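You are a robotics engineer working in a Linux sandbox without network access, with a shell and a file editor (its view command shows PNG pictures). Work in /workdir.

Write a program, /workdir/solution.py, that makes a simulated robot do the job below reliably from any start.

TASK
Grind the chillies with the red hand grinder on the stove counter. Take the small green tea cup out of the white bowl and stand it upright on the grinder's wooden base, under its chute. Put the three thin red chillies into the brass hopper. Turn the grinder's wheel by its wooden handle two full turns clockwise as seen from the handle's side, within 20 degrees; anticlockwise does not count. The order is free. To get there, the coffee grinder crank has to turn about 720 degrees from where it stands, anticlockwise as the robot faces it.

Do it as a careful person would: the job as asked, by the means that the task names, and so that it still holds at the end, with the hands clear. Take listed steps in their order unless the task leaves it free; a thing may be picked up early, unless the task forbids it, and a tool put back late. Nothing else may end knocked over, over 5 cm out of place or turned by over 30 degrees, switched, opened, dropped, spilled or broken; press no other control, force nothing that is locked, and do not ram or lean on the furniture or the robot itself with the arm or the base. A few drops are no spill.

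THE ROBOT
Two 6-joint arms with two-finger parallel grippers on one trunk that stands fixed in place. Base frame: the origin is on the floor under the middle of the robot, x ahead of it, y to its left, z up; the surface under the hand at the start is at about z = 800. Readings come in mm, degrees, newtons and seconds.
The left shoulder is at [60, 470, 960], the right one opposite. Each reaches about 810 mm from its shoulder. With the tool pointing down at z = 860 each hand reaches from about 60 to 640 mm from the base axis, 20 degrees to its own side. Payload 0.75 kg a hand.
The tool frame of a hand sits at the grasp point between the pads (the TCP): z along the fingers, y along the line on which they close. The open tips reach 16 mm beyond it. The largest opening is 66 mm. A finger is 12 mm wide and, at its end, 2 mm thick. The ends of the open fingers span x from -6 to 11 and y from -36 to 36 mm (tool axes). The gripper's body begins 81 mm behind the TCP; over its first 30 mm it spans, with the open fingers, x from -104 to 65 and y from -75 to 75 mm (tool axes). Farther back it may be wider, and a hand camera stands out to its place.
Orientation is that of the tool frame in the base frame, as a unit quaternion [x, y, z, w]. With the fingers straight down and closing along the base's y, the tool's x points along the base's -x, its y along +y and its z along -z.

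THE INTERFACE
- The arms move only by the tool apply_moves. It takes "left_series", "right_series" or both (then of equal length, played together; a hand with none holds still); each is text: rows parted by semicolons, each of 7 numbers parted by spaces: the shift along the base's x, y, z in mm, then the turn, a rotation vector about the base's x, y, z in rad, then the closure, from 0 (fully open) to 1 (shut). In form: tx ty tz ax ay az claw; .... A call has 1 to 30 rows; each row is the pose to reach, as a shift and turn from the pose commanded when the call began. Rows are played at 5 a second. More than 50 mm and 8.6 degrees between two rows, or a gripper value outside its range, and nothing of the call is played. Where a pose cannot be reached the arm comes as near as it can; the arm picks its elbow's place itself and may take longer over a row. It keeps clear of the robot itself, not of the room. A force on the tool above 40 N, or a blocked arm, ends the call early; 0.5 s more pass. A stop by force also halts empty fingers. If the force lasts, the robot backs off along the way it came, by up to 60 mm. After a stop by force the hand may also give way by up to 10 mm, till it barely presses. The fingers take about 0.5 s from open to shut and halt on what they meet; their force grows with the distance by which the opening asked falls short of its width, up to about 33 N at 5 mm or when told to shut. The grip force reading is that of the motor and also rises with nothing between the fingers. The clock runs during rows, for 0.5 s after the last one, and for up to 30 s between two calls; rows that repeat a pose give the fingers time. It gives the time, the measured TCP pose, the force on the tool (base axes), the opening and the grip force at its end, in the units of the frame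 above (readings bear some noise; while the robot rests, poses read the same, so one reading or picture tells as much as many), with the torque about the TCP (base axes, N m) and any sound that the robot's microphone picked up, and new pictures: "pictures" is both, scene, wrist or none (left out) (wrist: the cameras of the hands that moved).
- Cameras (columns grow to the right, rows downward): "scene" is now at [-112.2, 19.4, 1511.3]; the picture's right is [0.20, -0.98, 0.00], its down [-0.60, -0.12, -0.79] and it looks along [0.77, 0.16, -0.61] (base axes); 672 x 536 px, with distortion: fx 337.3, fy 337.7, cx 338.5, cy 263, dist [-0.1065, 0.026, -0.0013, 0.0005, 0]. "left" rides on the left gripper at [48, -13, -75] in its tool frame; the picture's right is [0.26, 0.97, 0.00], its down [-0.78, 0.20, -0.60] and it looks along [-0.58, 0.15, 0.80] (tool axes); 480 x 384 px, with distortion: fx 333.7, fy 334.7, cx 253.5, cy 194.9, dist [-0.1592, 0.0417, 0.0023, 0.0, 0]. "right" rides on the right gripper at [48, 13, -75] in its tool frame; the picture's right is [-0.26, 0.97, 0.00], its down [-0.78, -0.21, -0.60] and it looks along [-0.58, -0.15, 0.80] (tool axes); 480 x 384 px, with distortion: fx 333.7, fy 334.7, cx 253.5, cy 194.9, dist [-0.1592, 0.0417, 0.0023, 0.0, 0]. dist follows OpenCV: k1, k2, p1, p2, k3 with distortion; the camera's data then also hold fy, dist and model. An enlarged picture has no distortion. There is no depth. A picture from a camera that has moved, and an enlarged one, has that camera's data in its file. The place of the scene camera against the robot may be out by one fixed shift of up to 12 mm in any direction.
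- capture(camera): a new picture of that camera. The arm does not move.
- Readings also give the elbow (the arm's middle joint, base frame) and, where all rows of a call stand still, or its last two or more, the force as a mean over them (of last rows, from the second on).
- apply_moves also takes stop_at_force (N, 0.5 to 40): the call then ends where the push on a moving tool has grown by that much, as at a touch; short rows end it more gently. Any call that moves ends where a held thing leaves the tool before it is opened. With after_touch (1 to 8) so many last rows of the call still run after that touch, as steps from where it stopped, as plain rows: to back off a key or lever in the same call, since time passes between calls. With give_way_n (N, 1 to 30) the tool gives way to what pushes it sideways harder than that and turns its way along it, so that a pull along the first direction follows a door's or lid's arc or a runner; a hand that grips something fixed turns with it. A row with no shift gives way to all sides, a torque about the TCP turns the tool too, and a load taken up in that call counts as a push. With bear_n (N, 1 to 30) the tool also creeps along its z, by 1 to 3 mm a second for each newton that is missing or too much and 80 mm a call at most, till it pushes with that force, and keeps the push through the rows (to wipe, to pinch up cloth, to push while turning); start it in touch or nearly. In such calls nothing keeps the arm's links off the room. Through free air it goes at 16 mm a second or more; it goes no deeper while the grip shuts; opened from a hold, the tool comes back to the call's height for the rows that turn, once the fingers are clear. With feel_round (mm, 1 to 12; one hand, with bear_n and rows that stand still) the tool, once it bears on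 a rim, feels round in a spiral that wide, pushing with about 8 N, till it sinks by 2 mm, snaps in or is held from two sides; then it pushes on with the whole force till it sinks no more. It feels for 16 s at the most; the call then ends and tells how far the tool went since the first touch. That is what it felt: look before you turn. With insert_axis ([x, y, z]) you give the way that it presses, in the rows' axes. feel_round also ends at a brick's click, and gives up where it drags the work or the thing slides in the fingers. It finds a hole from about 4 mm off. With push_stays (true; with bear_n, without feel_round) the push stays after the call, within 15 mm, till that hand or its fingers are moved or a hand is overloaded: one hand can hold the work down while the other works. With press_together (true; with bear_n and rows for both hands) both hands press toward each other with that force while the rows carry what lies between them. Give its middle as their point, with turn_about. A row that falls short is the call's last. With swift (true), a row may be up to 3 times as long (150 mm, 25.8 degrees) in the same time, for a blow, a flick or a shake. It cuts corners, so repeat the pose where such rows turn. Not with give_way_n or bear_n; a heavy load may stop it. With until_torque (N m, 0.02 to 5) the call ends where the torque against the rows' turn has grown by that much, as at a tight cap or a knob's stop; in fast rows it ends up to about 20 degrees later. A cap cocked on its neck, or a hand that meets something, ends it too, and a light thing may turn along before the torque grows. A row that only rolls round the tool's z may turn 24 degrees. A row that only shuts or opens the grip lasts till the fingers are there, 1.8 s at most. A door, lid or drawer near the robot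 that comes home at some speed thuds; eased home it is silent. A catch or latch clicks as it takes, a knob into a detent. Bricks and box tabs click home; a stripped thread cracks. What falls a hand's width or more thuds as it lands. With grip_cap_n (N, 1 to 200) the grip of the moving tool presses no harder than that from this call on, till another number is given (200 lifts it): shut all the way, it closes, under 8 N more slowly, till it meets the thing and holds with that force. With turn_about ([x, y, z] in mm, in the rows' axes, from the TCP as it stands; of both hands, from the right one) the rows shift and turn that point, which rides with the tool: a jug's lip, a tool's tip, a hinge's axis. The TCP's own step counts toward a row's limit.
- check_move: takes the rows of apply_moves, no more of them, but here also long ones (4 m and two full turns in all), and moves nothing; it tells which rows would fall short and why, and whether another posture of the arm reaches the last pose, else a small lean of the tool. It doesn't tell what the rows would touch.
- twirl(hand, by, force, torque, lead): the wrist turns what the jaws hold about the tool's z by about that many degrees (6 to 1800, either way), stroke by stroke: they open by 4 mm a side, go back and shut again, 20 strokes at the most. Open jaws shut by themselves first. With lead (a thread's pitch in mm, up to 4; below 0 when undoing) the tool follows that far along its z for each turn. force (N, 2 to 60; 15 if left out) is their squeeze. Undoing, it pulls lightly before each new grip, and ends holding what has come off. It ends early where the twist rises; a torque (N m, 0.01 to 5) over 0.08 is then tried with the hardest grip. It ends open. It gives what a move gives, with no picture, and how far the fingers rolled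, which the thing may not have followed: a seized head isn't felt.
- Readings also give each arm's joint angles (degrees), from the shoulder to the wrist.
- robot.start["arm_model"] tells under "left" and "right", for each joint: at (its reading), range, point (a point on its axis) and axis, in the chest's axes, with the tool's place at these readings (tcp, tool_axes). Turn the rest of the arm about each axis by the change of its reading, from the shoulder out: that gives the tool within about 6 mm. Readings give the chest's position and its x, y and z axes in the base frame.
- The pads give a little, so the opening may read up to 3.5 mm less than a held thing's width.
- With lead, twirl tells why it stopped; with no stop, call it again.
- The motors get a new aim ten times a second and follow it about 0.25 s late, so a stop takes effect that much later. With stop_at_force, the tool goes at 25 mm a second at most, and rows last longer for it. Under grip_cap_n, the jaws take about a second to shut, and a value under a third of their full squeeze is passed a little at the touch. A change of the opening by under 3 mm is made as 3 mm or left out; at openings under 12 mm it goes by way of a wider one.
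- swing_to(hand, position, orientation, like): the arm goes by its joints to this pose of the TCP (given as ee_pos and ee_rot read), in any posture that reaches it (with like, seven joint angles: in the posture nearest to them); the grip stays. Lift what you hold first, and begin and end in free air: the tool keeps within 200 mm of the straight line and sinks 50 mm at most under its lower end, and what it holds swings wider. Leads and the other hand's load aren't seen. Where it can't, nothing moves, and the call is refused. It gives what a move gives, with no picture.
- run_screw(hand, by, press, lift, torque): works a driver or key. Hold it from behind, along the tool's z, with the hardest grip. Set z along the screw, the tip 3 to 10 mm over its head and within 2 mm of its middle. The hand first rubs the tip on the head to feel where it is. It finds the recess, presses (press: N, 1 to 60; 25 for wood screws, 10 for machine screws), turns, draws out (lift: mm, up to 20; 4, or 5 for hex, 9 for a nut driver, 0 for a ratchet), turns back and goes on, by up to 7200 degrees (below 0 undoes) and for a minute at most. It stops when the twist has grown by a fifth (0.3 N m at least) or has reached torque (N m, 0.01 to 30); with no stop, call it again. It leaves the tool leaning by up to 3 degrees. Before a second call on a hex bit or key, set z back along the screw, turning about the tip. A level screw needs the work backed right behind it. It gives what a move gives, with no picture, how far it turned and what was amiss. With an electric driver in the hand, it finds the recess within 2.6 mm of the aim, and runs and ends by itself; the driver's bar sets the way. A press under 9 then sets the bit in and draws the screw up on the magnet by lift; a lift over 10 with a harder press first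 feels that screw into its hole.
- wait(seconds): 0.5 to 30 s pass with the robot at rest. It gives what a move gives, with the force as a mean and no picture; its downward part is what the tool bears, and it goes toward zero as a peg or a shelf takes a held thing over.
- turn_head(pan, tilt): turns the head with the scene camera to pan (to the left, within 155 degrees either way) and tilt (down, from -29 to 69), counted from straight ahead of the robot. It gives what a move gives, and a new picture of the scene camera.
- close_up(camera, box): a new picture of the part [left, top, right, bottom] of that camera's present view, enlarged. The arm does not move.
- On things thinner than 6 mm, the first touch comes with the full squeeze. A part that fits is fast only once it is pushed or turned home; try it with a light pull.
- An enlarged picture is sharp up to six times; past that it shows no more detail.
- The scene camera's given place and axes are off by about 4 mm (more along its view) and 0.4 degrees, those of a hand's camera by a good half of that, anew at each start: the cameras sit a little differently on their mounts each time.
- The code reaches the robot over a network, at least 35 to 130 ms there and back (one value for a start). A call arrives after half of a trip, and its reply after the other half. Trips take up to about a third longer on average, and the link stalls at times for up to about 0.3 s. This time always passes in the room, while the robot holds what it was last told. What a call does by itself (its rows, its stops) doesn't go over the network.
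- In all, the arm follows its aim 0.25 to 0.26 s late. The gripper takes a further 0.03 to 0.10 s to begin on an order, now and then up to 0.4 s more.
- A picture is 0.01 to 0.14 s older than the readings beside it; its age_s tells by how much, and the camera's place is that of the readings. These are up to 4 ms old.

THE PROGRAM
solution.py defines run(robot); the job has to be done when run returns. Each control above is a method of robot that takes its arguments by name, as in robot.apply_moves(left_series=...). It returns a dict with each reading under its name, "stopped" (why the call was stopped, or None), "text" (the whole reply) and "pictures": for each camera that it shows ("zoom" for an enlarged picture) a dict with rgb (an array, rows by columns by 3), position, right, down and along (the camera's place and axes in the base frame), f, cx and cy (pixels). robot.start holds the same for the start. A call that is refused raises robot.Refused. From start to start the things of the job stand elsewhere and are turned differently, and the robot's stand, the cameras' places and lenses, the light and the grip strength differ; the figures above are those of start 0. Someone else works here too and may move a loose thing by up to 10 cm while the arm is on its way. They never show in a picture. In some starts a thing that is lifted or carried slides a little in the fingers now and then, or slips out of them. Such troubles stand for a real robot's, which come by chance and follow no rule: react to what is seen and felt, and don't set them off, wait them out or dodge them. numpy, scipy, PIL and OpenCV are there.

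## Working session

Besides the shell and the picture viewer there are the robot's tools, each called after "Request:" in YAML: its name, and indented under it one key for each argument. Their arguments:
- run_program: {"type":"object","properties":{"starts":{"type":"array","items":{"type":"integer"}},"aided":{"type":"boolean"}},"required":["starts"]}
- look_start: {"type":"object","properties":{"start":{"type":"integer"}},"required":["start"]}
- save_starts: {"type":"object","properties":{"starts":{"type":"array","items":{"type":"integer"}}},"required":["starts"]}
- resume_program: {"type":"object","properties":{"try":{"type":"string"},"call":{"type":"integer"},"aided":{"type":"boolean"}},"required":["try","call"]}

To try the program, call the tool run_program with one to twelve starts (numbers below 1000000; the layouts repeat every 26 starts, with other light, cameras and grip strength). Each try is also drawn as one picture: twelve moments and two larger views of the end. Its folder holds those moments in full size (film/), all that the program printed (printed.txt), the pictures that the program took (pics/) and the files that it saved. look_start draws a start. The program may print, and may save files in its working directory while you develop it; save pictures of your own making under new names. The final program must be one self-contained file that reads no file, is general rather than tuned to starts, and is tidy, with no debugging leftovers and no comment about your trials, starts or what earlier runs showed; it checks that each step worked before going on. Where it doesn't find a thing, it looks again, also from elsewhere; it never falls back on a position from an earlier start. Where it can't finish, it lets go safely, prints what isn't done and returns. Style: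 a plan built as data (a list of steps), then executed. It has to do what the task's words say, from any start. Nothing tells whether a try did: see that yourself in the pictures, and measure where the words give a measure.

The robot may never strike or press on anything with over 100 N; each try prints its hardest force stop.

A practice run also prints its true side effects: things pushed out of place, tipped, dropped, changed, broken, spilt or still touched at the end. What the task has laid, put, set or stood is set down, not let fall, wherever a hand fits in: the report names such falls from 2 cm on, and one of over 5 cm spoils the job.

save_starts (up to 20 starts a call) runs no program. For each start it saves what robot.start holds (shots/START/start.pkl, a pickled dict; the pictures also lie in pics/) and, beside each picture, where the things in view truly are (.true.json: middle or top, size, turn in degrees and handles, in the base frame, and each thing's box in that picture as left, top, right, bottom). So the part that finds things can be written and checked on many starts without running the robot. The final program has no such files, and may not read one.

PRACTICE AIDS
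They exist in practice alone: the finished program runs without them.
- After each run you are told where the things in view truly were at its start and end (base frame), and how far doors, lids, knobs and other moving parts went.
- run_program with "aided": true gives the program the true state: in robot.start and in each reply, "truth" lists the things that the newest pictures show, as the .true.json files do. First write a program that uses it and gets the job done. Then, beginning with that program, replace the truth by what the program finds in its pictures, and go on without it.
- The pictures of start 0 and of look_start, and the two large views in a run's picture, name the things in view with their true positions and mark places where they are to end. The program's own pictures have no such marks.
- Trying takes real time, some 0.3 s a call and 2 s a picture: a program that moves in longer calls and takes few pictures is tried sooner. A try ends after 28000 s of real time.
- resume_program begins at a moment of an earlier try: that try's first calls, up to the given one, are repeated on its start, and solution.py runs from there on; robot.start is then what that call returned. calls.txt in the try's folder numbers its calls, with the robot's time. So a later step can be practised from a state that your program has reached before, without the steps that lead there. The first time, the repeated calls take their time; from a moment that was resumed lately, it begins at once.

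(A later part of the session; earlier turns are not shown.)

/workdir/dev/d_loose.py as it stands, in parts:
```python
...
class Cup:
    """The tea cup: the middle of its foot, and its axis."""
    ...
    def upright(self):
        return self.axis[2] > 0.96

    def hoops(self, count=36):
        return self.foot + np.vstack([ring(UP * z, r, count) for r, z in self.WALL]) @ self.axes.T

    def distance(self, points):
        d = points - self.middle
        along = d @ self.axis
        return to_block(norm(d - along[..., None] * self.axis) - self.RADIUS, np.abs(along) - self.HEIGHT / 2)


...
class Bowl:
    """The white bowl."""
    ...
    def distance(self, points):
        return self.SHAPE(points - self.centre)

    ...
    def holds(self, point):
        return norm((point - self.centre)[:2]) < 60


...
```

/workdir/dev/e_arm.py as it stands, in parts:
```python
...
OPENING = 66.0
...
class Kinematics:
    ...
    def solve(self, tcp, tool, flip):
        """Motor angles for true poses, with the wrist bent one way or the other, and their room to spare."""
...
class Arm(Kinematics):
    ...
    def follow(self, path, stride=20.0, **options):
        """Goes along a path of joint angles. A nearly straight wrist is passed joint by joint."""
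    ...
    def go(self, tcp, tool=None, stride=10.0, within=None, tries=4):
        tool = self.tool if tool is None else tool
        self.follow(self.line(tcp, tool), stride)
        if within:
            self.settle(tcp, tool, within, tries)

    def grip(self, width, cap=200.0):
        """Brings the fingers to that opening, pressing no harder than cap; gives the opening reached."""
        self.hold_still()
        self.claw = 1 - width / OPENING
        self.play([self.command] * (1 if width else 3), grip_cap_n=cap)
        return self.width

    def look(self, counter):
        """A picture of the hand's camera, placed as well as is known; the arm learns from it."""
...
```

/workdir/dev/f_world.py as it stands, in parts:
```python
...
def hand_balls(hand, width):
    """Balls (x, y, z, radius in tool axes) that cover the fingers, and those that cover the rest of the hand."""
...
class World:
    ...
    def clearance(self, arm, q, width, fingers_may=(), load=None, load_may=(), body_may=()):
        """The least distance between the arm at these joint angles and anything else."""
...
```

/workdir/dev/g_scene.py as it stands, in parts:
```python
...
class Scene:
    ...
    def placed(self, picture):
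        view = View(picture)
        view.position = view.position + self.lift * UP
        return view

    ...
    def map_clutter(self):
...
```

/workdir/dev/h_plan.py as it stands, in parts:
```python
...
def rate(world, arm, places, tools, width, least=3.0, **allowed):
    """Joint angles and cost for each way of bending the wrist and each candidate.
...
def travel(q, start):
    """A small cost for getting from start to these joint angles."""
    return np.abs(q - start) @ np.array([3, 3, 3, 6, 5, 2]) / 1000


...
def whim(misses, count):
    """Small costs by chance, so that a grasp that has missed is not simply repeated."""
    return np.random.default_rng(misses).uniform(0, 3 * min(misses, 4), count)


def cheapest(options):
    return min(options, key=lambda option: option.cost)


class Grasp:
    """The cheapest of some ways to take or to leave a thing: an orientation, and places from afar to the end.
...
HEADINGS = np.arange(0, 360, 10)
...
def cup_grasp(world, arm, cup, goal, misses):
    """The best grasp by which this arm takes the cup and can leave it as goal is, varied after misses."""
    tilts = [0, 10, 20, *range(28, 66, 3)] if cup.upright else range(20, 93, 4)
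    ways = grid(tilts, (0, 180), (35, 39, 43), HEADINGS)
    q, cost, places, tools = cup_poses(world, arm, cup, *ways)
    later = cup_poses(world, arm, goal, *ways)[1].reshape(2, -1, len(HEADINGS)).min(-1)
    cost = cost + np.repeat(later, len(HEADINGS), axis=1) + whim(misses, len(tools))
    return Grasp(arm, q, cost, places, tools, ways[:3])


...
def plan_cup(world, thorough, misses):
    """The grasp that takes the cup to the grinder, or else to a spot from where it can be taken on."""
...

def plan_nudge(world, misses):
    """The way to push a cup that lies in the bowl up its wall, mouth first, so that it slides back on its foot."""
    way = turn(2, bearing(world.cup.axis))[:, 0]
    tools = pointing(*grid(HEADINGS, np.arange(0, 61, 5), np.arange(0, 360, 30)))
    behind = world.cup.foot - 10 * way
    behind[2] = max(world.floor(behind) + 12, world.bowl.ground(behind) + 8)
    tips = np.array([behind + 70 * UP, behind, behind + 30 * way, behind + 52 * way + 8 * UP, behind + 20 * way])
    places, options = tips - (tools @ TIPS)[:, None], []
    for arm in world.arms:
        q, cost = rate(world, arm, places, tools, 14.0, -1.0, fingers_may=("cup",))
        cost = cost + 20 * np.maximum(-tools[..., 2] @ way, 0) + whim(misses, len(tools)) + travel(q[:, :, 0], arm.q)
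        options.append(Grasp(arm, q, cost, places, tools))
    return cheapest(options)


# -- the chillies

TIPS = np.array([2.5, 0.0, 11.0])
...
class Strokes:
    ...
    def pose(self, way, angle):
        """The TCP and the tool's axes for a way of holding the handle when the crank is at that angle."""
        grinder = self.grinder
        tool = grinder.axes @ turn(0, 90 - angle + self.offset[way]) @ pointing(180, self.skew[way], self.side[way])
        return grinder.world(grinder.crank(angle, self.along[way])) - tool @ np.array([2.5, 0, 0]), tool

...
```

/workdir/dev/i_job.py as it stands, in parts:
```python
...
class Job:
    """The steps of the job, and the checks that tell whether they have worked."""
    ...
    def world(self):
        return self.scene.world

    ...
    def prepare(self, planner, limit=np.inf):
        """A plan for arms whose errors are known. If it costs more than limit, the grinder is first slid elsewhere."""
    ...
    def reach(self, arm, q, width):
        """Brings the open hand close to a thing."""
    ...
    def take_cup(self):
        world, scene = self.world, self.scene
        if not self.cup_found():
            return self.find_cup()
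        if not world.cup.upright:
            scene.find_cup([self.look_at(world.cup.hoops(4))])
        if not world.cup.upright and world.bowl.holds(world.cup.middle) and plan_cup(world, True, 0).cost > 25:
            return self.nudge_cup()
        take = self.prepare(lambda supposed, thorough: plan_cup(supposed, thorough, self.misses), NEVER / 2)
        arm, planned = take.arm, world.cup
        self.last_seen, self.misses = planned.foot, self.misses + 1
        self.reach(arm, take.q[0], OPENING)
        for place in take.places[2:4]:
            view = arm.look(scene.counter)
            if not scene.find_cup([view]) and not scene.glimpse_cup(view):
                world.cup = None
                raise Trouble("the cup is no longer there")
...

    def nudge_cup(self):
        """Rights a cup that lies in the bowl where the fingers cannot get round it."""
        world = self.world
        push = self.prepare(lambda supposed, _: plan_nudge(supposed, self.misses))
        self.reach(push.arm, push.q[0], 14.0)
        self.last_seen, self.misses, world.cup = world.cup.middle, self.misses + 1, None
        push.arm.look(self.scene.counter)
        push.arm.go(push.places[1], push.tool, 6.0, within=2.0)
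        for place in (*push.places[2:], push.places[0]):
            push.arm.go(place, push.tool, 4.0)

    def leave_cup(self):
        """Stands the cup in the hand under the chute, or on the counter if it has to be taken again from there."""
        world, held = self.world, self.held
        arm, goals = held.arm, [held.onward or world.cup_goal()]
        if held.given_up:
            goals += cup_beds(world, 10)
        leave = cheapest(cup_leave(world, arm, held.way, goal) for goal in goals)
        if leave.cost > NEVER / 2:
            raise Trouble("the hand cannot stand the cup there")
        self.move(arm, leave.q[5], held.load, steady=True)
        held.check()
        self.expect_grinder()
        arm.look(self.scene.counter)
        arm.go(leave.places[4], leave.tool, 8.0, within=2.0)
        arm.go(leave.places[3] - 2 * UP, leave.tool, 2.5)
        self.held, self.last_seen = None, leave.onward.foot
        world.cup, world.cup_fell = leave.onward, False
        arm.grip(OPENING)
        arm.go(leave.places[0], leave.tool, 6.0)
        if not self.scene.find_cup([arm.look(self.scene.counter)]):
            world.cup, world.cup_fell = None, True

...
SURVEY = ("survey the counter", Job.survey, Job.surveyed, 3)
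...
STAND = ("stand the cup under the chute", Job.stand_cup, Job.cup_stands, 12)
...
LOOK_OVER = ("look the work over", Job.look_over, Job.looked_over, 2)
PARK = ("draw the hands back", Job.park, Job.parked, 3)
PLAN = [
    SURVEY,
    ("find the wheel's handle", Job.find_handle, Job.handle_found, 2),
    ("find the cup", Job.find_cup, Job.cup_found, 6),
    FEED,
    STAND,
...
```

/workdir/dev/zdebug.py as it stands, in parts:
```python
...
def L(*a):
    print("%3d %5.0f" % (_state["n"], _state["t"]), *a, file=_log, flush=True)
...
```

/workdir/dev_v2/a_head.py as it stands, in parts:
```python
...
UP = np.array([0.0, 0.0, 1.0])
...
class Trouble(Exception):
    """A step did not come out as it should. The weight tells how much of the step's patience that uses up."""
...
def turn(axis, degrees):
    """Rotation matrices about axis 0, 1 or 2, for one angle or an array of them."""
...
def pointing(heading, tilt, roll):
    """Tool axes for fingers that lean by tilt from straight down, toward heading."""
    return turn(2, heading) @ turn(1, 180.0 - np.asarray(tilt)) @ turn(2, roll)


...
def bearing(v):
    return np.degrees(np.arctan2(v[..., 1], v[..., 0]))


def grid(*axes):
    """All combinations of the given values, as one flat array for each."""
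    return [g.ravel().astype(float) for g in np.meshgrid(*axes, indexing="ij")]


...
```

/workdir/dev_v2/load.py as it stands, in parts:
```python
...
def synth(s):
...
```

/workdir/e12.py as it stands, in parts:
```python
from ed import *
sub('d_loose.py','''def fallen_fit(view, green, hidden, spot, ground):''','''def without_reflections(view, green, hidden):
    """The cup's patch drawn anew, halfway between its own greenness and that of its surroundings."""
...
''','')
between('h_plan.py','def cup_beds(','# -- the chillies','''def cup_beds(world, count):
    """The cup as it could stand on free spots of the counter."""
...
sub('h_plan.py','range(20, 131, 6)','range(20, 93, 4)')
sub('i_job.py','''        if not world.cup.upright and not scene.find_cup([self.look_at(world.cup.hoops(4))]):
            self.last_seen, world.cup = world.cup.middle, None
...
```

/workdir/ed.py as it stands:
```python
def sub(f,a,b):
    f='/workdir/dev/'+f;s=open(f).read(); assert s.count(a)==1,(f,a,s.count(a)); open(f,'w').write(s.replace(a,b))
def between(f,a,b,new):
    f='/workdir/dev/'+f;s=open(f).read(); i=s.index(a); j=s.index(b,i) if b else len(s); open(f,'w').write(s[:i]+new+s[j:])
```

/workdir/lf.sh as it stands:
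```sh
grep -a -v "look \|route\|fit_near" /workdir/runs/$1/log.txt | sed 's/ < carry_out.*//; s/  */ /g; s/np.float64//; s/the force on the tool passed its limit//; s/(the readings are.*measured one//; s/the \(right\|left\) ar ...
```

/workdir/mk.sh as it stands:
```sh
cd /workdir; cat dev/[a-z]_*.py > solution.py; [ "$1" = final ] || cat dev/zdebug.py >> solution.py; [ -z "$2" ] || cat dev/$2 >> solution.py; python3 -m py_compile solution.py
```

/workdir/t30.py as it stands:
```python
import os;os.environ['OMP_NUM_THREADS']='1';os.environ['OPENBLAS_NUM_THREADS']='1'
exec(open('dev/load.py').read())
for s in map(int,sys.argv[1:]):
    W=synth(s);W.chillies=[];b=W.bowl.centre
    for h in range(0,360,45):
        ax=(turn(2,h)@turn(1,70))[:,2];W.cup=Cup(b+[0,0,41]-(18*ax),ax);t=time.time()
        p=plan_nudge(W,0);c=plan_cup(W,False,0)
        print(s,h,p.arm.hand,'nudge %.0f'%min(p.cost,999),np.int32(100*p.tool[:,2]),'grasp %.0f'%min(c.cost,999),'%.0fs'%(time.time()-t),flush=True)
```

```bash
cd /workdir; cat > t35.py <<'EOF'
import os;os.environ['OMP_NUM_THREADS']='1';os.environ['OPENBLAS_NUM_THREADS']='1'
exec(open('dev/load.py').read())
def probe(world, arm, places, tools, width, least=3.0, **allowed):
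    q, spare = (np.array(v) for v in zip(*(arm.solve(places, tools[:, None], flip) for flip in (1, -1))))
    spare = np.minimum(spare, 2 * (np.abs(q[..., 4]) - 9)).min(-1)
    good = (spare > 1) & (np.abs(np.diff(q, axis=2)).max((2, 3), initial=0) < 60)
    if arm.hand=='right' and good.any() and places[0,3,0]>550:
        g=world.clearance(arm,q[good],width,**allowed);i=g.min(1).argmax();qq=q[good][i];k=g[i].argmin()
        tcp,tool=arm.pose(qq[k]);F,B=hand_balls('right',width);A=np.vstack([F,B]);d=world.bowl.distance(placed(A,tcp,tool))-A[:,3]
        print('   ',good.sum(),g[i],np.int32(100*tool[:,2]),'bowl gap %.1f ball'%d.min(),A[d.argmin()])
    return _rate(world, arm, places, tools, width, least, **allowed)
_rate=rate;rate=probe
for s in (1,4):
    W=synth(s);W.chillies=[];b=W.bowl.centre
    for h in range(0,360,60):
        ax=(turn(2,h)@turn(1,66))[:,2];W.cup=Cup(b+[0,0,40]-(14*ax),ax);print(s,h)
        plan_nudge(W,0);plan_cup(W,False,0)
EOF
python3 t35.py
```

```text
1 0
    648 [ 32.7 -10.7  -7.5  -9.2 -10.6] [ 66  24 -70] bowl gap -10.7 ball [-12. -21. -35.  10.]
    33 [16.6  3.1 -4.3 -8.8 46.3 47.1] [ 38  49 -77] bowl gap -8.8 ball [-15.  49. -51.  12.]
1 60
    630 [ 32.7 -10.7  -7.5  -9.2 -10.6] [ 54  45 -70] bowl gap -10.7 ball [-12.  21. -35.  10.]
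1 120
    977 [51.4  1.1  3.9  4.2  3.9] [ 38  32 -86] bowl gap 2.6 ball [ -8. -64. -85.  15.]
    842 [ 8.9  2.2 -5.5 -6.  13.1 24. ] [ 93   1 -35] bowl gap -6.0 ball [ 8.  36.5  6.   3.2]
1 180
    643 [45.1 -9.4 -9.5 -9.5 -9.3] [ 63  11 -76] bowl gap -9.5 ball [ 16. -23. -51.  12.]
    1893 [16.5  4.2 -5.4 -5.7  2.6 18.2] [ 89  38 -24] bowl gap -5.7 ball [ 8.  36.5  6.   3.2]
1 240
    617 [45.1 -9.4 -9.5 -9.5 -9.3] [ 41  49 -76] bowl gap -9.5 ball [ 16.  23. -51.  12.]
    1862 [16.5  4.2 -5.4 -5.7  2.6 18.2] [ 77  58 -24] bowl gap -5.7 ball [  8.  -36.5   6.    3.2]
1 300
    964 [47.3 -2.6  0.1 -1.   0. ] [ 53  19 -81] bowl gap -2.6 ball [-15.  23. -51.  12.]
    1069 [10.1 -1.1 -6.  -7.   3.  15.2] [ 83  51 -20] bowl gap -7.0 ball [  8.  -39.5  -6.    5.2]
4 0
    414 [ 32.7 -10.7  -7.5  -9.2 -10.6] [ 66  24 -70] bowl gap -10.7 ball [-12. -21. -35.  10.]
4 60
    410 [ 32.7 -10.7  -7.5  -9.2 -10.6] [ 54  45 -70] bowl gap -10.7 ball [-12.  21. -35.  10.]
4 120
    678 [46.7 -5.2  0.9 -4.5  0.5] [ 55  32 -76] bowl gap -5.2 ball [ 16. -23. -51.  12.]
    746 [ 7.9  1.6 -5.5 -6.   3.2 22. ] [ 93   8 -34] bowl gap -6.0 ball [ -2.5 -36.5   6.    3.2]
4 180
    425 [ 47.   -7.3  -9.3 -11.   -7.7] [ 66  24 -70] bowl gap -11.0 ball [-12. -21. -35.  10.]
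    1535 [16.1  4.2 -5.4 -5.7  2.6 18.2] [ 89  38 -24] bowl gap -5.7 ball [ 8.  36.5  6.   3.2]
4 240
    417 [ 47.   -7.3  -9.3 -11.   -7.7] [ 54  45 -70] bowl gap -11.0 ball [-12.  21. -35.  10.]
    1541 [16.5  4.2 -5.4 -5.7  2.6 18.2] [ 77  58 -24] bowl gap -5.7 ball [  8.  -36.5   6.    3.2]
4 300
    692 [33.4 -3.6 -0.9 -4.4  0. ] [ 49  28 -81] bowl gap -4.4 ball [-15.  23. -51.  12.]
    701 [10.1 -1.1 -6.  -7.   3.  15.2] [ 83  51 -20] bowl gap -7.0 ball [  8.  -39.5  -6.    5.2]
```

```bash
cd /workdir; cat > e13.py <<'EOF'
from ed import *
between('h_plan.py','def plan_nudge(','# -- the chillies','''def plan_righting(world, misses):
    """The way to stroke the upper edge of a lying cup's mouth toward its foot, so that it tips upright."""
    cup, tools = world.cup, pointing(*grid(HEADINGS, np.arange(0, 61, 5), np.arange(0, 360, 30)))
    way, edge = turn(2, bearing(cup.axis))[:, 0], cup.top - Cup.RADIUS * cup.axes[:, 0]
    tips = edge + np.outer([26, 26, -10, -42, -42], way) + np.outer([45, -7, -5, -5, 45], UP)
    places, options = tips - (tools @ TIPS)[:, None], []
    for arm in world.arms:
        q, cost = rate(world, arm, places, tools, 14.0, 0.0, fingers_may=("cup",))
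        awkward = 10 * np.maximum(tools[..., 2] @ way, 0) + 6 * np.abs(tools[..., 1] @ way) + whim(misses, len(tools))
        options.append(Grasp(arm, q, cost + awkward + travel(q[:, :, 0], arm.q), places, tools))
    return cheapest(options)


''')
sub('h_plan.py','''    tilts = [0, 10, 20, *range(28, 66, 3)] if cup.upright else range(20, 93, 4)
    ways = grid(tilts, (0, 180), (35, 39, 43), HEADINGS)
''','''    ways = grid([0, 10, 20, *range(28, 66, 3)], (0, 180), (35, 39, 43), HEADINGS)
''')
sub('d_loose.py','''        return self.axis[2] > 0.96
''','''        return self.axis[2] > 0.96

    @property
    def lying(self):
        return self.axis[2] < 0.8
''')
sub('i_job.py','''        if not world.cup.upright and world.bowl.holds(world.cup.middle) and plan_cup(world, True, 0).cost > 25:
            return self.nudge_cup()
''','''        if world.cup.lying:
            return self.right_cup()
''')
between('i_job.py','    def nudge_cup(','    def leave_cup','''    def right_cup(self):
        """Tips a cup that has fallen on its side back on its foot."""
        world = self.world
        stroke = self.prepare(lambda supposed, _: plan_righting(supposed, self.misses))
        self.reach(stroke.arm, stroke.q[0], 14.0)
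        self.last_seen, self.misses, world.cup = world.cup.middle, self.misses + 1, None
        stroke.arm.look(self.scene.counter)
        stroke.arm.go(stroke.places[1], stroke.tool, 6.0, within=2.0)
        for place in stroke.places[2:]:
            stroke.arm.go(place, stroke.tool, 4.0)

''')
EOF
python3 e13.py; sed -i 's/plan_nudge/plan_righting/' t30.py; (python3 t30.py 1 9 > o1.txt &  python3 t30.py 4 25 > o2.txt; wait); paste o1.txt o2.txt
cat > dev/x_res.txt <<'EOF'

_survey = Job.survey
def _sv(s):
    for arm in s.arms:
        arm.rest = np.array([0, -19.3, 90.8, 0, 108.9, 0.])
    _survey(s)
    w = s.world
    w.bowl = min((Bowl(p) for p in ((670.6, -120.8), (646, -187), (682.7, -226.3))), key=lambda b: abs(b.centre[1] - {5: -120.8, 4: -187, 3: -226}[int(w.grinder.origin[0] // 100) if w.grinder.origin[1] > -90 else 3]))
    s.scene.map_clutter(); w.cup, w.cup_fell = None, True; s.last_seen = w.bowl.centre
PLAN[:] = [("survey", _sv, Job.surveyed, 3), PLAN[2], STAND, LOOK_OVER, STAND, PARK]
EOF
sh mk.sh dev x_res.txt; sed -n 36,42p runs/018_start4/calls.txt;  sed -n 59,64p runs/017_start7/calls.txt; grep -a survey runs/015_start50/log.txt
```

```text
1 0 right nudge 10 [ 61  35 -70] grasp 999 2s	4 0 right nudge 14 [ 66  38 -64] grasp 999 2s
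1 45 right nudge 11 [ 58  49 -64] grasp 999 2s	4 45 right nudge 15 [ 58  49 -64] grasp 999 2s
1 90 right nudge 6 [ 66  24 -70] grasp 999 2s	4 90 right nudge 7 [ 75  13 -64] grasp 999 2s
1 135 right nudge 3 [ 41  49 -76] grasp 999 2s	4 135 right nudge 5 [ 54  45 -70] grasp 999 2s
1 180 right nudge 6 [ 55  32 -76] grasp 999 3s	4 180 right nudge 7 [ 75  13 -64] grasp 999 2s
1 225 right nudge 4 [ 54  45 -70] grasp 999 3s	4 225 right nudge 6 [ 58  49 -64] grasp 999 2s
1 270 right nudge 5 [ 49  41 -76] grasp 999 2s	4 270 right nudge 7 [ 66  24 -70] grasp 999 2s
1 315 right nudge 3 [ 49  41 -76] grasp 999 2s	4 315 right nudge 5 [ 54  45 -70] grasp 999 2s
9 0 right nudge 21 [ 85  15 -49] grasp 999 1s	25 0 right nudge 999 [ -7  -4 -99] grasp 999 2s
9 45 right nudge 22 [ 75  43 -49] grasp 999 1s	25 45 right nudge 999 [-53 -19 -81] grasp 999 2s
9 90 right nudge 10 [ 80  14 -57] grasp 999 1s	25 90 right nudge 22 [ 66  55 -49] grasp 999 2s
9 135 right nudge 10 [ 71  26 -64] grasp 999 2s	25 135 right nudge 16 [ 66  55 -49] grasp 999 2s
9 180 right nudge 12 [ 80  14 -57] grasp 999 2s	25 180 right nudge 999 [   0    0 -100] grasp 999 2s
9 225 right nudge 12 [ 70  40 -57] grasp 999 2s	25 225 right nudge 999 [ -9  56 -81] grasp 999 2s
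9 270 right nudge 10 [ 71  26 -64] grasp 999 2s	25 270 right nudge 17 [ 75  43 -49] grasp 999 2s
9 315 right nudge 10 [ 70  40 -57] grasp 999 1s	25 315 right nudge 19 [ 81  29 -49] grasp 999 2s
36 67.4 s apply_moves
37 68.4 s apply_moves
38 69.8 s apply_moves
39 75.2 s apply_moves
40 75.3 s close_up
41 75.5 s close_up
42 75.6 s close_up
59 127.1 s apply_moves
60 127.2 s capture
61 132.1 s apply_moves
62 132.3 s close_up
63 132.5 s close_up
64 132.6 s close_up
 10     1 survey [455.4 -65.1 800. ] -153.6 angle -0.7970361113548279 lift -2.4 jars [[730, 66, 1027], [826, -706, 1045], [728, -636, 1045]] bowl [ 682.7 -226.3  800. ] (28s)
```

```bash
cd /workdir; rm dev/x_res.txt; cat > dev/x_tip.txt <<'EOF'

_tips = [150, 150, 110]
_lc = Job.leave_cup
def _leave(s):
    arm = s.held.arm
    if _tips and s.world.bowl.holds(arm.tcp):
        q = arm.q.copy(); q[5] -= _tips.pop() * np.sign(q[5] + 1e-3) * (-1 if len(_tips) == 1 and abs(q[5]) < 22 else 1)
        arm.follow([q], 12.0); arm.grip(OPENING); L("DROPPED")
        raise Trouble("dropped on purpose", -1)
    _lc(s)
Job.leave_cup = _leave
PLAN[:] = [SURVEY, PLAN[2], STAND, LOOK_OVER, STAND, PARK]
EOF
sh mk.sh dev x_tip.txt
```

```text
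(no output)
```

Request:
run_program:
  starts: [4,21,0]

```text
start 4: the program ran to its end; ended at 290 s after 175 calls; force stops 0; side effects: none; picture: runs/019_start4/film.png
truly, at the start (base frame, mm): tea cup middle [685.0, -136.0, 837.0], turned -90.0 degrees; coffee grinder chute top [468.0, 30.0, 818.0], turned -90.0 degrees; chilli middle [581.0, -315.0, 805.0], turned 109.0 degrees; coffee grinder middle [520.0, 30.0, 936.0], turned -90.0 degrees; chilli middle [557.0, 251.0, 805.0], turned 51.0 degrees; chilli middle [539.0, -199.0, 805.0], turned 66.0 degrees; coffee grinder crank middle [537.0, -29.0, 962.0], turned to 0.1 degrees (shut 0.0, open 360.0)
truly, at the end (base frame, mm): tea cup middle [472.0, 30.0, 841.0], turned 2.0 degrees; coffee grinder chute top [468.0, 30.0, 818.0], turned -90.0 degrees; chilli middle [581.0, -315.0, 805.0], turned 109.0 degrees; coffee grinder middle [520.0, 30.0, 936.0], turned -90.0 degrees; chilli middle [557.0, 251.0, 805.0], turned 51.0 degrees; chilli middle [539.0, -199.0, 805.0], turned 66.0 degrees; coffee grinder crank middle [537.0, -29.0, 962.0], turned to 0.1 degrees (shut 0.0, open 360.0)
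truly, parts that move: coffee grinder crank turns from 0 (shut) to 360 (open) degrees: 0.1 at the start, 0.1 to 0.1 on the way, 0.1 at the end
While trying to stand the cup under the chute: dropped on purpose.
While trying to stand the cup under the chute: dropped on purpose.
While trying to stand the cup under the chute: dropped on purpose.
Not done: put the chillies into the hopper.
Done: stand the cup under the chute.
Not done: turn the wheel twice.
Done: put the grinder back.
Done: draw the hands back.

start 21: the program ran to its end; ended at 430 s after 221 calls; force stops 1, the hardest at 40 N; side effects: none; picture: runs/019_start21/film.png
truly, at the start (base frame, mm): tea cup middle [685.0, -86.0, 837.0], turned -90.0 degrees; coffee grinder chute top [468.0, 80.0, 818.0], turned -90.0 degrees; chilli middle [561.0, -338.0, 805.0], turned -83.0 degrees; coffee grinder middle [520.0, 80.0, 936.0], turned -90.0 degrees; chilli middle [474.0, 212.0, 805.0], turned 31.0 degrees; chilli middle [438.0, -81.0, 805.0], turned 80.0 degrees; coffee grinder crank middle [537.0, 21.0, 962.0], turned to 0.1 degrees (shut 0.0, open 360.0)
truly, at the end (base frame, mm): tea cup middle [483.0, 86.0, 841.0], turned -87.0 degrees; coffee grinder chute top [468.0, 80.0, 818.0], turned -90.0 degrees; chilli middle [561.0, -338.0, 805.0], turned -83.0 degrees; coffee grinder middle [520.0, 80.0, 936.0], turned -90.0 degrees; chilli middle [474.0, 212.0, 805.0], turned 31.0 degrees; chilli middle [438.0, -81.0, 805.0], turned 80.0 degrees; coffee grinder crank middle [537.0, 21.0, 962.0], turned to 0.1 degrees (shut 0.0, open 360.0)
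truly, parts that move: coffee grinder crank turns from 0 (shut) to 360 (open) degrees: 0.1 at the start, 0.1 to 0.1 on the way, 0.1 at the end; hob right zone button slides from 0 (shut) to 2 (open) mm: -0 at the start, -0 to -0 on the way, -0 at the end; hob plus button slides from 0 (shut) to 2 (open) mm: -0 at the start, -0 to -0 on the way, -0 at the end; hob power button slides from 0 (shut) to 2 (open) mm: -0 at the start, -0 to -0 on the way, -0 at the end
While trying to stand the cup under the chute: dropped on purpose.
While trying to stand the cup under the chute: no hand gets there.
While trying to stand the cup under the chute: the right arm was stopped: stopped in row 7 (right hand): the force on the tool passed its limit at 40 N (the readings are from after the stop); the commanded pose is now the measured one.
While trying to stand the cup under the chute: dropped on purpose.
While trying to stand the cup under the chute: the cup is nowhere to be seen.
While trying to stand the cup under the chute: the cup has been moved.
While trying to stand the cup under the chute: the cup has been moved.
Not done: put the chillies into the hopper.
Done: stand the cup under the chute.
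Not done: turn the wheel twice.
Done: put the grinder back.
Done: draw the hands back.

start 0: the program ran to its end; ended at 281 s after 181 calls; force stops 0; side effects: none; picture: runs/019_start0/film.png
truly, at the start (base frame, mm): tea cup middle [635.0, -86.0, 837.0], turned -90.0 degrees; coffee grinder chute top [518.0, 111.0, 818.0], turned -2.0 degrees; chilli middle [376.0, -113.0, 805.0], turned -116.0 degrees; coffee grinder middle [520.0, 163.0, 936.0], turned -2.0 degrees; chilli middle [383.0, 240.0, 805.0], turned -110.0 degrees; chilli middle [376.0, -177.0, 805.0], turned -12.0 degrees; coffee grinder crank middle [580.0, 178.0, 962.0], turned to 0.1 degrees (shut 0.0, open 360.0); hob right zone button middle [600.0, 490.0, 860.0], slid to -0.0 (shut 0.0, open 2.0); annatto oil bottle middle [660.0, -485.0, 918.0], turned -90.0 degrees; hob plus button middle [600.0, 620.0, 860.0], slid to -0.0 (shut 0.0, open 2.0)
truly, at the end (base frame, mm): tea cup middle [521.0, 112.0, 841.0], turned 101.0 degrees; coffee grinder chute top [518.0, 111.0, 818.0], turned -2.0 degrees; chilli middle [376.0, -113.0, 805.0], turned -116.0 degrees; coffee grinder middle [520.0, 163.0, 936.0], turned -2.0 degrees; chilli middle [383.0, 240.0, 805.0], turned -110.0 degrees; chilli middle [376.0, -177.0, 805.0], turned -12.0 degrees; coffee grinder crank middle [580.0, 178.0, 962.0], turned to 0.1 degrees (shut 0.0, open 360.0); hob right zone button middle [600.0, 490.0, 860.0], slid to -0.0 (shut 0.0, open 2.0); annatto oil bottle middle [660.0, -485.0, 918.0], turned -90.0 degrees; hob plus button middle [600.0, 620.0, 860.0], slid to -0.0 (shut 0.0, open 2.0)
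truly, parts that move: coffee grinder crank turns from 0 (shut) to 360 (open) degrees: 0.1 at the start, 0.1 to 0.1 on the way, 0.1 at the end; hob right zone button slides from 0 (shut) to 2 (open) mm: -0 at the start, -0 to -0 on the way, -0 at the end; hob plus button slides from 0 (shut) to 2 (open) mm: -0 at the start, -0 to -0 on the way, -0 at the end
While trying to stand the cup under the chute: dropped on purpose.
While trying to stand the cup under the chute: dropped on purpose.
While trying to stand the cup under the chute: dropped on purpose.
Not done: put the chillies into the hopper.
Done: stand the cup under the chute.
Not done: turn the wheel twice.
Done: put the grinder back.
Done: draw the hands back.
```

```bash
cd /workdir; for s in 4 21 0; do echo == $s; sh lf.sh 019_start$s 1 300 150 | grep -v "FORCE\|settle\|find_chillies\|survey"; done
```

```text
== 4
 10 1 find_cup True [ 673.7 -122.2 814. ] (8s)
 18 34 prepare right 13.1 way [49, 0, 35] z [ 74 13 -65] at [ 670 -122 855] onward None (55s)
 21 43 find_cup True [ 685.1 -120.3 814. ] 
 24 47 find_cup True [ 687.3 -121.6 814. ] 
 30 55 grip ('right', (0, 18), 53.4) (4s)
 34 66 DROPPED
 34 66 TROUBLE dropped on purpose < _leave < stand_cup
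 44 73 find_cup True [ 686.4 -140.6 814. ] 
 44 73 prepare right 18.2 way [40, 0, 35] z [ 62 13 -76] at [ 683 -141 855] onward None 
 47 82 find_cup True [ 694.1 -139.9 814. ] 
 53 90 find_cup True [ 694.9 -139.6 814. ] 
 59 98 grip ('right', (0, 18), 55.0) 
 63 112 DROPPED
 63 112 TROUBLE dropped on purpose < _leave < stand_cup
 73 119 find_cup True [ 684.8 -116.1 835.1] [-45 -81 35] 
 75 127 find_cup True [ 690.5 -117.3 833.8] [-49 -79 34] 
 75 127 prepare right 7.8 way [] z [ 61 35 -70] at [ 689 -110 881] onward None 
 76 129 grip ('right', (14.0,), 13.4) 
 92 152 find_cup True [ 693.7 -112.7 814. ] 
 92 152 prepare right 10.9 way [49, 180, 35] z [ 70 26 -65] at [ 687 -115 851] onward None 
 97 165 find_cup True [ 696.3 -110.2 814. ] 
102 172 find_cup True [ 697.2 -109.3 814. ] 
108 180 grip ('right', (0, 18), 56.3) 
112 193 DROPPED
112 193 TROUBLE dropped on purpose < _leave < stand_cup
122 200 find_cup True [ 708.9 -116.3 835.4] [-78 -50 34] (5s)
124 208 find_cup True [ 712.7 -115.8 836.7] [-80 -50 32] 
124 208 prepare right 7.3 way [] z [ 62 52 -57] at [ 712 -117 878] onward None 
125 210 grip ('right', (14.0,), 14.4) (5s)
142 234 find_cup True [ 695. -116.6 814. ] 
142 234 prepare right 10.9 way [49, 180, 39] z [ 73 15 -65] at [ 688 -118 855] onward None 
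146 246 find_cup True [ 697.5 -116. 814. ] 
151 252 find_cup True [ 698.2 -115.1 814. ] 
157 260 grip ('right', (0, 18), 56.8) (5s)
167 282 find_cup True [460.9 43.5 818. ] 
175 289 find_cup True [461.1 42.8 818. ] 
175 289 END
== 21
 10 1 find_cup True [670.5 -84.9 814. ] (9s)
 18 33 prepare right 17.1 way [49, 0, 35] z [ 64 38 -65] at [667 -86 855] onward None (51s)
 21 41 find_cup True [664.5 -86.5 814. ] 
 27 48 find_cup False [664.5 -86.5 814. ] 
 33 55 grip ('right', (0, 18), 55.4) (4s)
 37 66 DROPPED
 37 66 TROUBLE dropped on purpose < _leave < stand_cup
 47 73 find_cup True [668.1 -51.2 833.2] [ 64 -60 47] (5s)
 50 81 find_cup True [678.1 -78. 868.3] [ 40 29 -86] 
 50 81 TROUBLE no hand gets there < prepare < right_cup < take_cup < stand_cup
 55 87 find_cup True [699. -94. 832.6] [-29 81 49] 
 55 87 prepare right 9.9 way [] z [ 81 29 -49] at [ 695 -114 879] onward None 
 56 89 grip ('right', (14.0,), 14.3) 
 79 116 find_cup True [691.7 -90.3 814. ] 
 79 116 prepare right 21.6 way [55, 180, 39] z [ 80 15 -57] at [684 -91 854] onward None 
 83 127 find_cup True [695.3 -88.3 814. ] 
 89 135 find_cup True [695.4 -87.7 814. ] 
 95 142 grip ('right', (0, 18), 55.9) 
 97 147 TROUBLE stopped in row 7 (right hand):  at 40 N  < play < follow < _leave < stand_cup
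101 158 DROPPED
101 158 TROUBLE dropped on purpose < _leave < stand_cup
111 166 find_cup True [668.7 -78.2 828.1] [-80 -9 58] 
114 173 find_cup True [689.5 -76.6 833.5] [-94 -12 30] 
114 173 prepare right 12.2 way [] z [ 70 40 -57] at [690 -79 879] onward None 
115 175 grip ('right', (14.0,), 14.1) 
131 198 find_cup False None 
133 206 find_cup False None 
137 210 find_cup False None 
139 214 find_cup False None 
143 219 find_cup False None 
154 247 find_cup False None 
156 252 find_cup False None 
156 252 TROUBLE the cup is nowhere to be seen < find_cup < take_cup < stand_cup
165 263 find_cup False None 
169 273 find_cup False None 
174 278 find_cup True [688.5 -76.9 814. ] 
182 286 prepare right 29.1 way [52, 0, 43] z [ 67 40 -61] at [685 -78 863] onward None (31s)
186 323 find_cup True [695.8 -68.4 819.4] [-29 -22 93] 
186 323 TROUBLE the cup has been moved < take_cup < stand_cup
188 330 find_cup True [694.9 -65.8 820.6] [-27 -30 91] 
188 330 prepare right 32.1 way [28, 0, 43] z [ 58 52 -61] at [680 -81 866] onward (array([ 389.8, -188.7, 800. ]), array([0., 0., 1.])) (32s)
191 365 find_cup True [696.9 -67.6 819.7] [-31 -23 92] 
197 371 find_cup True [715.2 -53.2 829.2] [-68 -53 48] 
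197 371 TROUBLE the cup has been moved < take_cup < stand_cup
201 379 find_cup True [684.3 -78.1 814. ] 
201 379 prepare right 13.4 way [52, 180, 39] z [ 71 32 -61] at [677 -81 855] onward None 
205 393 find_cup True [680.6 -79.2 814. ] 
208 397 find_cup True [689.3 -72.7 814. ] 
210 402 grip ('right', (0, 18), 54.3) (4s)
220 423 find_cup True [472.6 86.7 818. ] 
221 430 END
== 0
 10 1 find_cup True [ 623.2 -101.5 814. ] (9s)
 18 32 prepare right 13.1 way [46, 0, 35] z [ 28 66 -69] at [ 621 -104 855] onward None (50s)
 21 39 find_cup True [ 623. -104.7 814. ] 
 27 46 find_cup True [ 625.8 -105.8 814. ] 
 33 53 grip ('right', (0, 18), 54.0) (4s)
 37 64 DROPPED
 37 64 TROUBLE dropped on purpose < _leave < stand_cup
 47 71 find_cup True [617.8 -98.8 814. ] 
 47 71 prepare right 13.1 way [46, 0, 35] z [ 47 53 -69] at [ 615 -101 855] onward None 
 50 79 find_cup True [ 615.9 -101.2 814. ] 
 56 85 find_cup True [ 619.2 -100.3 814. ] 
 62 93 grip ('right', (0, 18), 54.7) 
 66 106 DROPPED
 66 106 TROUBLE dropped on purpose < _leave < stand_cup
 75 113 find_cup False None 
 78 120 find_cup True [639. -67.4 835.8] [ 8 -94 32] 
 80 124 find_cup True [638.7 -68. 835.3] [ 9 -94 31] 
 80 124 prepare right 3.4 way [] z [ 54 45 -70] at [631 -62 881] onward None 
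 81 126 grip ('right', (14.0,), 14.4) (4s)
 98 152 find_cup True [623.2 -85.5 814. ] 
 98 152 prepare right 15.7 way [52, 180, 35] z [ 38 68 -61] at [619 -91 851] onward None 
102 162 find_cup True [622.7 -85.6 814. ] 
108 170 find_cup True [624.3 -84.3 814. ] 
114 177 grip ('right', (0, 18), 55.9) 
118 191 DROPPED
118 191 TROUBLE dropped on purpose < _leave < stand_cup
128 198 find_cup True [ 627.8 -127.8 827.7] [-78 -5 61] (5s)
130 204 find_cup True [ 639.9 -128.1 831.9] [-92 -5 37] 
130 204 prepare right 3.5 way [] z [ 63 11 -76] at [ 646 -128 881] onward None 
131 207 grip ('right', (14.0,), 14.4) (5s)
147 227 find_cup True [ 636.5 -114.9 814. ] 
147 227 prepare right 13.3 way [52, 180, 39] z [ 77 -14 -61] at [ 629 -113 855] onward None 
151 238 find_cup True [ 637.3 -115.3 814. ] 
157 245 find_cup True [ 640.1 -109.7 814. ] 
163 253 grip ('right', (0, 18), 55.5) (4s)
172 272 find_cup True [510.7 96.3 818. ] 
181 280 find_cup True [510.4 95.6 818. ] 
181 280 END
```

```bash
cd /workdir && ls && wc -l dev/*.py && cat mk.sh
```

```text
__pycache__
dev
dev_old
dev_v2
e1.py
e10.py
e11.py
e12.py
e13.py
e2.py
e3.py
e4.py
e5.py
e6.py
e7.py
e8.py
e9.py
ed.py
lf.sh
lg.sh
m0.png
m1.png
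mk.sh
o1.txt
o2.txt
o_0.txt
o_15.txt
o_18.txt
o_23.txt
o_5.txt
o_6.txt
pics
pn.py
res10.pkl
res4.pkl
rp.py
runs
sheet.py
shots
solution.py
start0
t1.py
t10.py
t11.py
t12.py
t13.py
t14.py
t15.py
t16.py
t17.py
t18.py
t19.py
t2.py
t20.py
t21.py
t22.py
t23.py
t24.py
t25.py
t26.py
t27.py
t28.py
t29.py
t3.py
t30.py
t31.py
t32.py
t33.py
t34.py
t35.py
t4.py
t5.py
t6.py
t7.py
t8.py
t9.py
    74 dev/a_head.py
   153 dev/b_view.py
   255 dev/c_things.py
   319 dev/d_loose.py
   255 dev/e_arm.py
    29 dev/explore1.py
    21 dev/explore2.py
    16 dev/explore3.py
    31 dev/explore4.py
    35 dev/explore5.py
    16 dev/explore6.py
   343 dev/f_world.py
   204 dev/g_scene.py
   354 dev/h_plan.py
   577 dev/i_job.py
    36 dev/kin.py
    24 dev/load.py
    19 dev/only_crank.py
    65 dev/zdebug.py
  2826 total
cd /workdir; cat dev/[a-z]_*.py > solution.py; [ "$1" = final ] || cat dev/zdebug.py >> solution.py; [ -z "$2" ] || cat dev/$2 >> solution.py; python3 -m py_compile solution.py
```

```bash
cd /workdir && cat dev/a_head.py dev/b_view.py
```

```text
"""Grinds the chillies: feeds the hopper, stands the cup under the chute and turns the wheel twice.

Lengths are in millimetres and angles in degrees, in the robot's base frame."""
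import copy

import cv2
import numpy as np
from scipy import ndimage
from scipy.optimize import least_squares
from scipy.spatial.transform import Rotation

COUNTER = 800.0
UP = np.array([0.0, 0.0, 1.0])
HANDS = ("right", "left")


class Trouble(Exception):
    """A step did not come out as it should. The weight tells how much of the step's patience that uses up."""

    def __init__(self, what, weight=1):
        super().__init__(what)
        self.weight = weight


# ---------------------------------------------------------------- geometry

def turn(axis, degrees):
    """Rotation matrices about axis 0, 1 or 2, for one angle or an array of them."""
    a = np.radians(degrees)
    i, j = (axis + 1) % 3, (axis + 2) % 3
    m = np.zeros(np.shape(a) + (3, 3))
    m[..., axis, axis] = 1
    m[..., i, i] = m[..., j, j] = np.cos(a)
    m[..., j, i] = np.sin(a)
    m[..., i, j] = -np.sin(a)
    return m


def pointing(heading, tilt, roll):
    """Tool axes for fingers that lean by tilt from straight down, toward heading."""
    return turn(2, heading) @ turn(1, 180.0 - np.asarray(tilt)) @ turn(2, roll)


def rotvec(matrix):
    return Rotation.from_matrix(matrix).as_rotvec()


def rotmat(vector):
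    return Rotation.from_rotvec(vector).as_matrix()


def wrap(degrees):
    return (degrees + 180.0) % 360.0 - 180.0


def norm(v):
    return np.linalg.norm(v, axis=-1)


def bearing(v):
    return np.degrees(np.arctan2(v[..., 1], v[..., 0]))


def grid(*axes):
    """All combinations of the given values, as one flat array for each."""
    return [g.ravel().astype(float) for g in np.meshgrid(*axes, indexing="ij")]


def ring(centre, radius, count, axis=2):
    a = np.arange(count) * 2 * np.pi / count
    p = np.zeros((count, 3))
    p[:, (axis + 1) % 3], p[:, (axis + 2) % 3] = np.cos(a), np.sin(a)
    return np.asarray(centre, float) + radius * p


# ---------------------------------------------------------------- cameras

class View:
    """A picture together with its camera's place and lens."""

    def __init__(self, picture, arm=None):
        self.arm = arm
        self.rgb = np.ascontiguousarray(picture["rgb"])
        self.position = np.array(picture["position"], float)
        self.axes = Rotation.from_matrix(
            np.array([picture[k] for k in ("right", "down", "along")])).as_matrix()
        self.focal = np.array([picture["f"], picture.get("fy", picture["f"])])
        self.centre = np.array([picture["cx"], picture["cy"]])
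        self.dist = np.array(picture.get("dist", np.zeros(5)), float)
        self.size = np.array(self.rgb.shape[1::-1])

    def project(self, points, position=None, axes=None):
        position = self.position if position is None else position
        d = (points - position) @ (self.axes if axes is None else axes).T
        depth = np.maximum(d[..., 2], 1e-3)
        x, y = d[..., 0] / depth, d[..., 1] / depth
        k1, k2, p1, p2, k3 = self.dist
        r = np.minimum(x * x + y * y, 2.2)
        g = 1 + r * (k1 + r * (k2 + r * k3))
        xy = np.clip(x * y, -2, 2)
        u = x * g + 2 * p1 * xy + p2 * (r + 2 * np.minimum(x * x, r))
        v = y * g + 2 * p2 * xy + p1 * (r + 2 * np.minimum(y * y, r))
        return np.clip(np.stack([u, v], -1) * self.focal + self.centre, -9e3, 9e3)

    def inside(self, pixels, margin=1):
        return ((pixels >= margin) & (pixels <= self.size - 1 - margin)).all(-1)

    def rays(self, pixels):
        flat = (np.asarray(pixels, float).reshape(-1, 1, 2) - self.centre) / self.focal
        xy = cv2.undistortPointsIter(flat, np.eye(3), self.dist, None, None, (3, 20, 1e-7))
        xy = xy.reshape(np.shape(pixels))
        return np.concatenate([xy, np.ones_like(xy[..., :1])], -1) @ self.axes

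    def on_level(self, pixels, height):
        """Where the rays of these pixels meet the level plane at that height."""
        r = self.rays(pixels)
        return self.position + r * ((height - self.position[2]) / np.minimum(r[..., 2:], -1e-3))

    def sample(self, image, pixels):
        p = np.asarray(pixels, np.float32)
        return cv2.remap(image, p[..., 0], p[..., 1], cv2.INTER_LINEAR, borderMode=cv2.BORDER_REPLICATE)

    def touches(self, mask, pixels):
        """Which pixels lie on a mask or right beside it."""
        return self.sample(cv2.dilate(mask, np.ones((5, 5), np.uint8)), pixels) > 0

    def balanced(self):
        """The picture with its colour cast removed and the grey counter scaled to 1."""
        rgb = self.rgb.astype(np.float32) + 2
        soft = cv2.GaussianBlur(rgb, (0, 0), 2)[::4, ::4].reshape(-1, 3)
        soft = soft[(soft.min(1) > 45) & (soft.max(1) < 245) & (soft.max(1) < 1.5 * soft.min(1))]
        return rgb / (np.median(soft, axis=0) if len(soft) > 200 else np.float32(140))


def grain(rgb):
    """The stone's speckle: brightness without shading and without sensor noise."""
    g = np.log(cv2.cvtColor(rgb, cv2.COLOR_RGB2GRAY).astype(np.float32) + 10)
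    return cv2.GaussianBlur(g, (0, 0), 1.0) - cv2.GaussianBlur(g, (0, 0), 5.0)


def level_grid(corner, shape, step=1.0):
    x, y = np.meshgrid(np.arange(shape[1]) * step + corner[0], np.arange(shape[0]) * step + corner[1])
    return np.stack([x, y, np.full_like(x, COUNTER)], -1)


class CounterMap:
    """The counter's top seen from above, one pixel a millimetre.

    Its speckle tells where a hand's camera truly is."""

    HALF = 16

    def __init__(self, centre, reach=620):
        self.corner = np.round(centre[:2]) - reach
        self.rgb = np.zeros((2 * reach, 2 * reach, 3), np.uint8)
        self.known = np.zeros(self.rgb.shape[:2], bool)
        self.grain = None

    def add(self, view):
        pixels = view.project(level_grid(self.corner, self.known.shape))
        rgb = view.sample(view.rgb, pixels)
        fresh = view.inside(pixels, 2) & (~self.known | (self.rgb.max(-1) < 60))
        self.rgb[fresh] = rgb[fresh]
        self.known |= fresh
        self.grain = grain(self.rgb)

    def matches(self, view, search):
        """Pairs of a pixel of the view and the spot of the counter that it shows."""
        half, height = self.HALF, view.position[2] - COUNTER
        reach = int(np.clip(3.2 * height, 150, 420))
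        low = np.clip((view.position[:2] - self.corner - reach).astype(int), 0, None)
        high = np.minimum(low + 2 * reach, self.known.shape[::-1])
        if (high - low).min() < 4 * half or height < 20:
            return np.zeros((0, 2)), np.zeros((0, 3))
        spots = level_grid(self.corner + low, (high - low)[::-1])
        pixels = view.project(spots)
        rgb = view.sample(cv2.GaussianBlur(view.rgb, (0, 0), 0.7), pixels)
        bare = view.inside(pixels) & (rgb.min(-1) > 0.5 * rgb.max(-1)) & (rgb.max(-1) > 42)
        bare &= norm(spots - view.position) < 3.6 * height
        whole = cv2.erode(bare.astype(np.uint8), np.ones((2 * half + 3,) * 2, np.uint8), borderValue=0)
        stride = max(6, int(np.sqrt(whole.sum() / 220)))
        seen, found = grain(rgb), []
        for row, col in np.argwhere(whole[::stride, ::stride]) * stride:
            c, r = low + (col, row) - half - search
            span = 2 * (half + search) + 1
            area = self.grain[max(r, 0):r + span, max(c, 0):c + span]
            if area.shape != (span, span) or not self.known[r + span // 2, c + span // 2]:
                continue
            patch = seen[row - half:row + half + 1, col - half:col + half + 1]
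            score = cv2.matchTemplate(area, patch, cv2.TM_CCOEFF_NORMED)
            _, best, _, (i, j) = cv2.minMaxLoc(score)
            if best > 0.55 and 0 < i < 2 * search and 0 < j < 2 * search:
                shift = [i + peak(score[j, i - 1:i + 2]) - search, j + peak(score[j - 1:j + 2, i]) - search, 0]
                found.append([*pixels[row, col], *(spots[row, col] + shift)])
        found = np.array(found).reshape(-1, 5)
        return found[:, :2], found[:, 2:]

    def locate(self, view, search=45):
        """Moves the view to where the speckle says it is; gives the covariance, or None."""
        first, covariance = (view.position, view.axes), None
        for window in (search, 10, 4):
            pixels, spots = self.matches(view, window)
            if len(spots) >= 14:
                _, good = cv2.findHomography(view.on_level(pixels, COUNTER)[:, :2], spots[:, :2], cv2.RANSAC, 2.5)
                good = np.zeros(len(spots), bool) if good is None else good.ravel() > 0
                pixels, spots = pixels[good], spots[good]
            if len(spots) < 14:
                view.position, view.axes = first
                return None

            def moved(x):
                return view.position + x[:3], view.axes @ rotmat(np.radians(x[3:])).T

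            def misfit(x):
                return np.r_[(view.project(spots, *moved(x)) - pixels).ravel(), x / 30]

            fit = least_squares(misfit, np.zeros(6), loss="soft_l1")
            view.position, view.axes = moved(fit.x)
            covariance = np.linalg.inv(fit.jac.T @ fit.jac) * max(4.0, len(spots) / 12)
        return covariance


def peak(three):
    """How far a parabola's top lies from the middle of three samples."""
    bend = three[0] - 2 * three[1] + three[2]
    return 0.5 * (three[0] - three[2]) / bend if bend < 0 else 0.0
```

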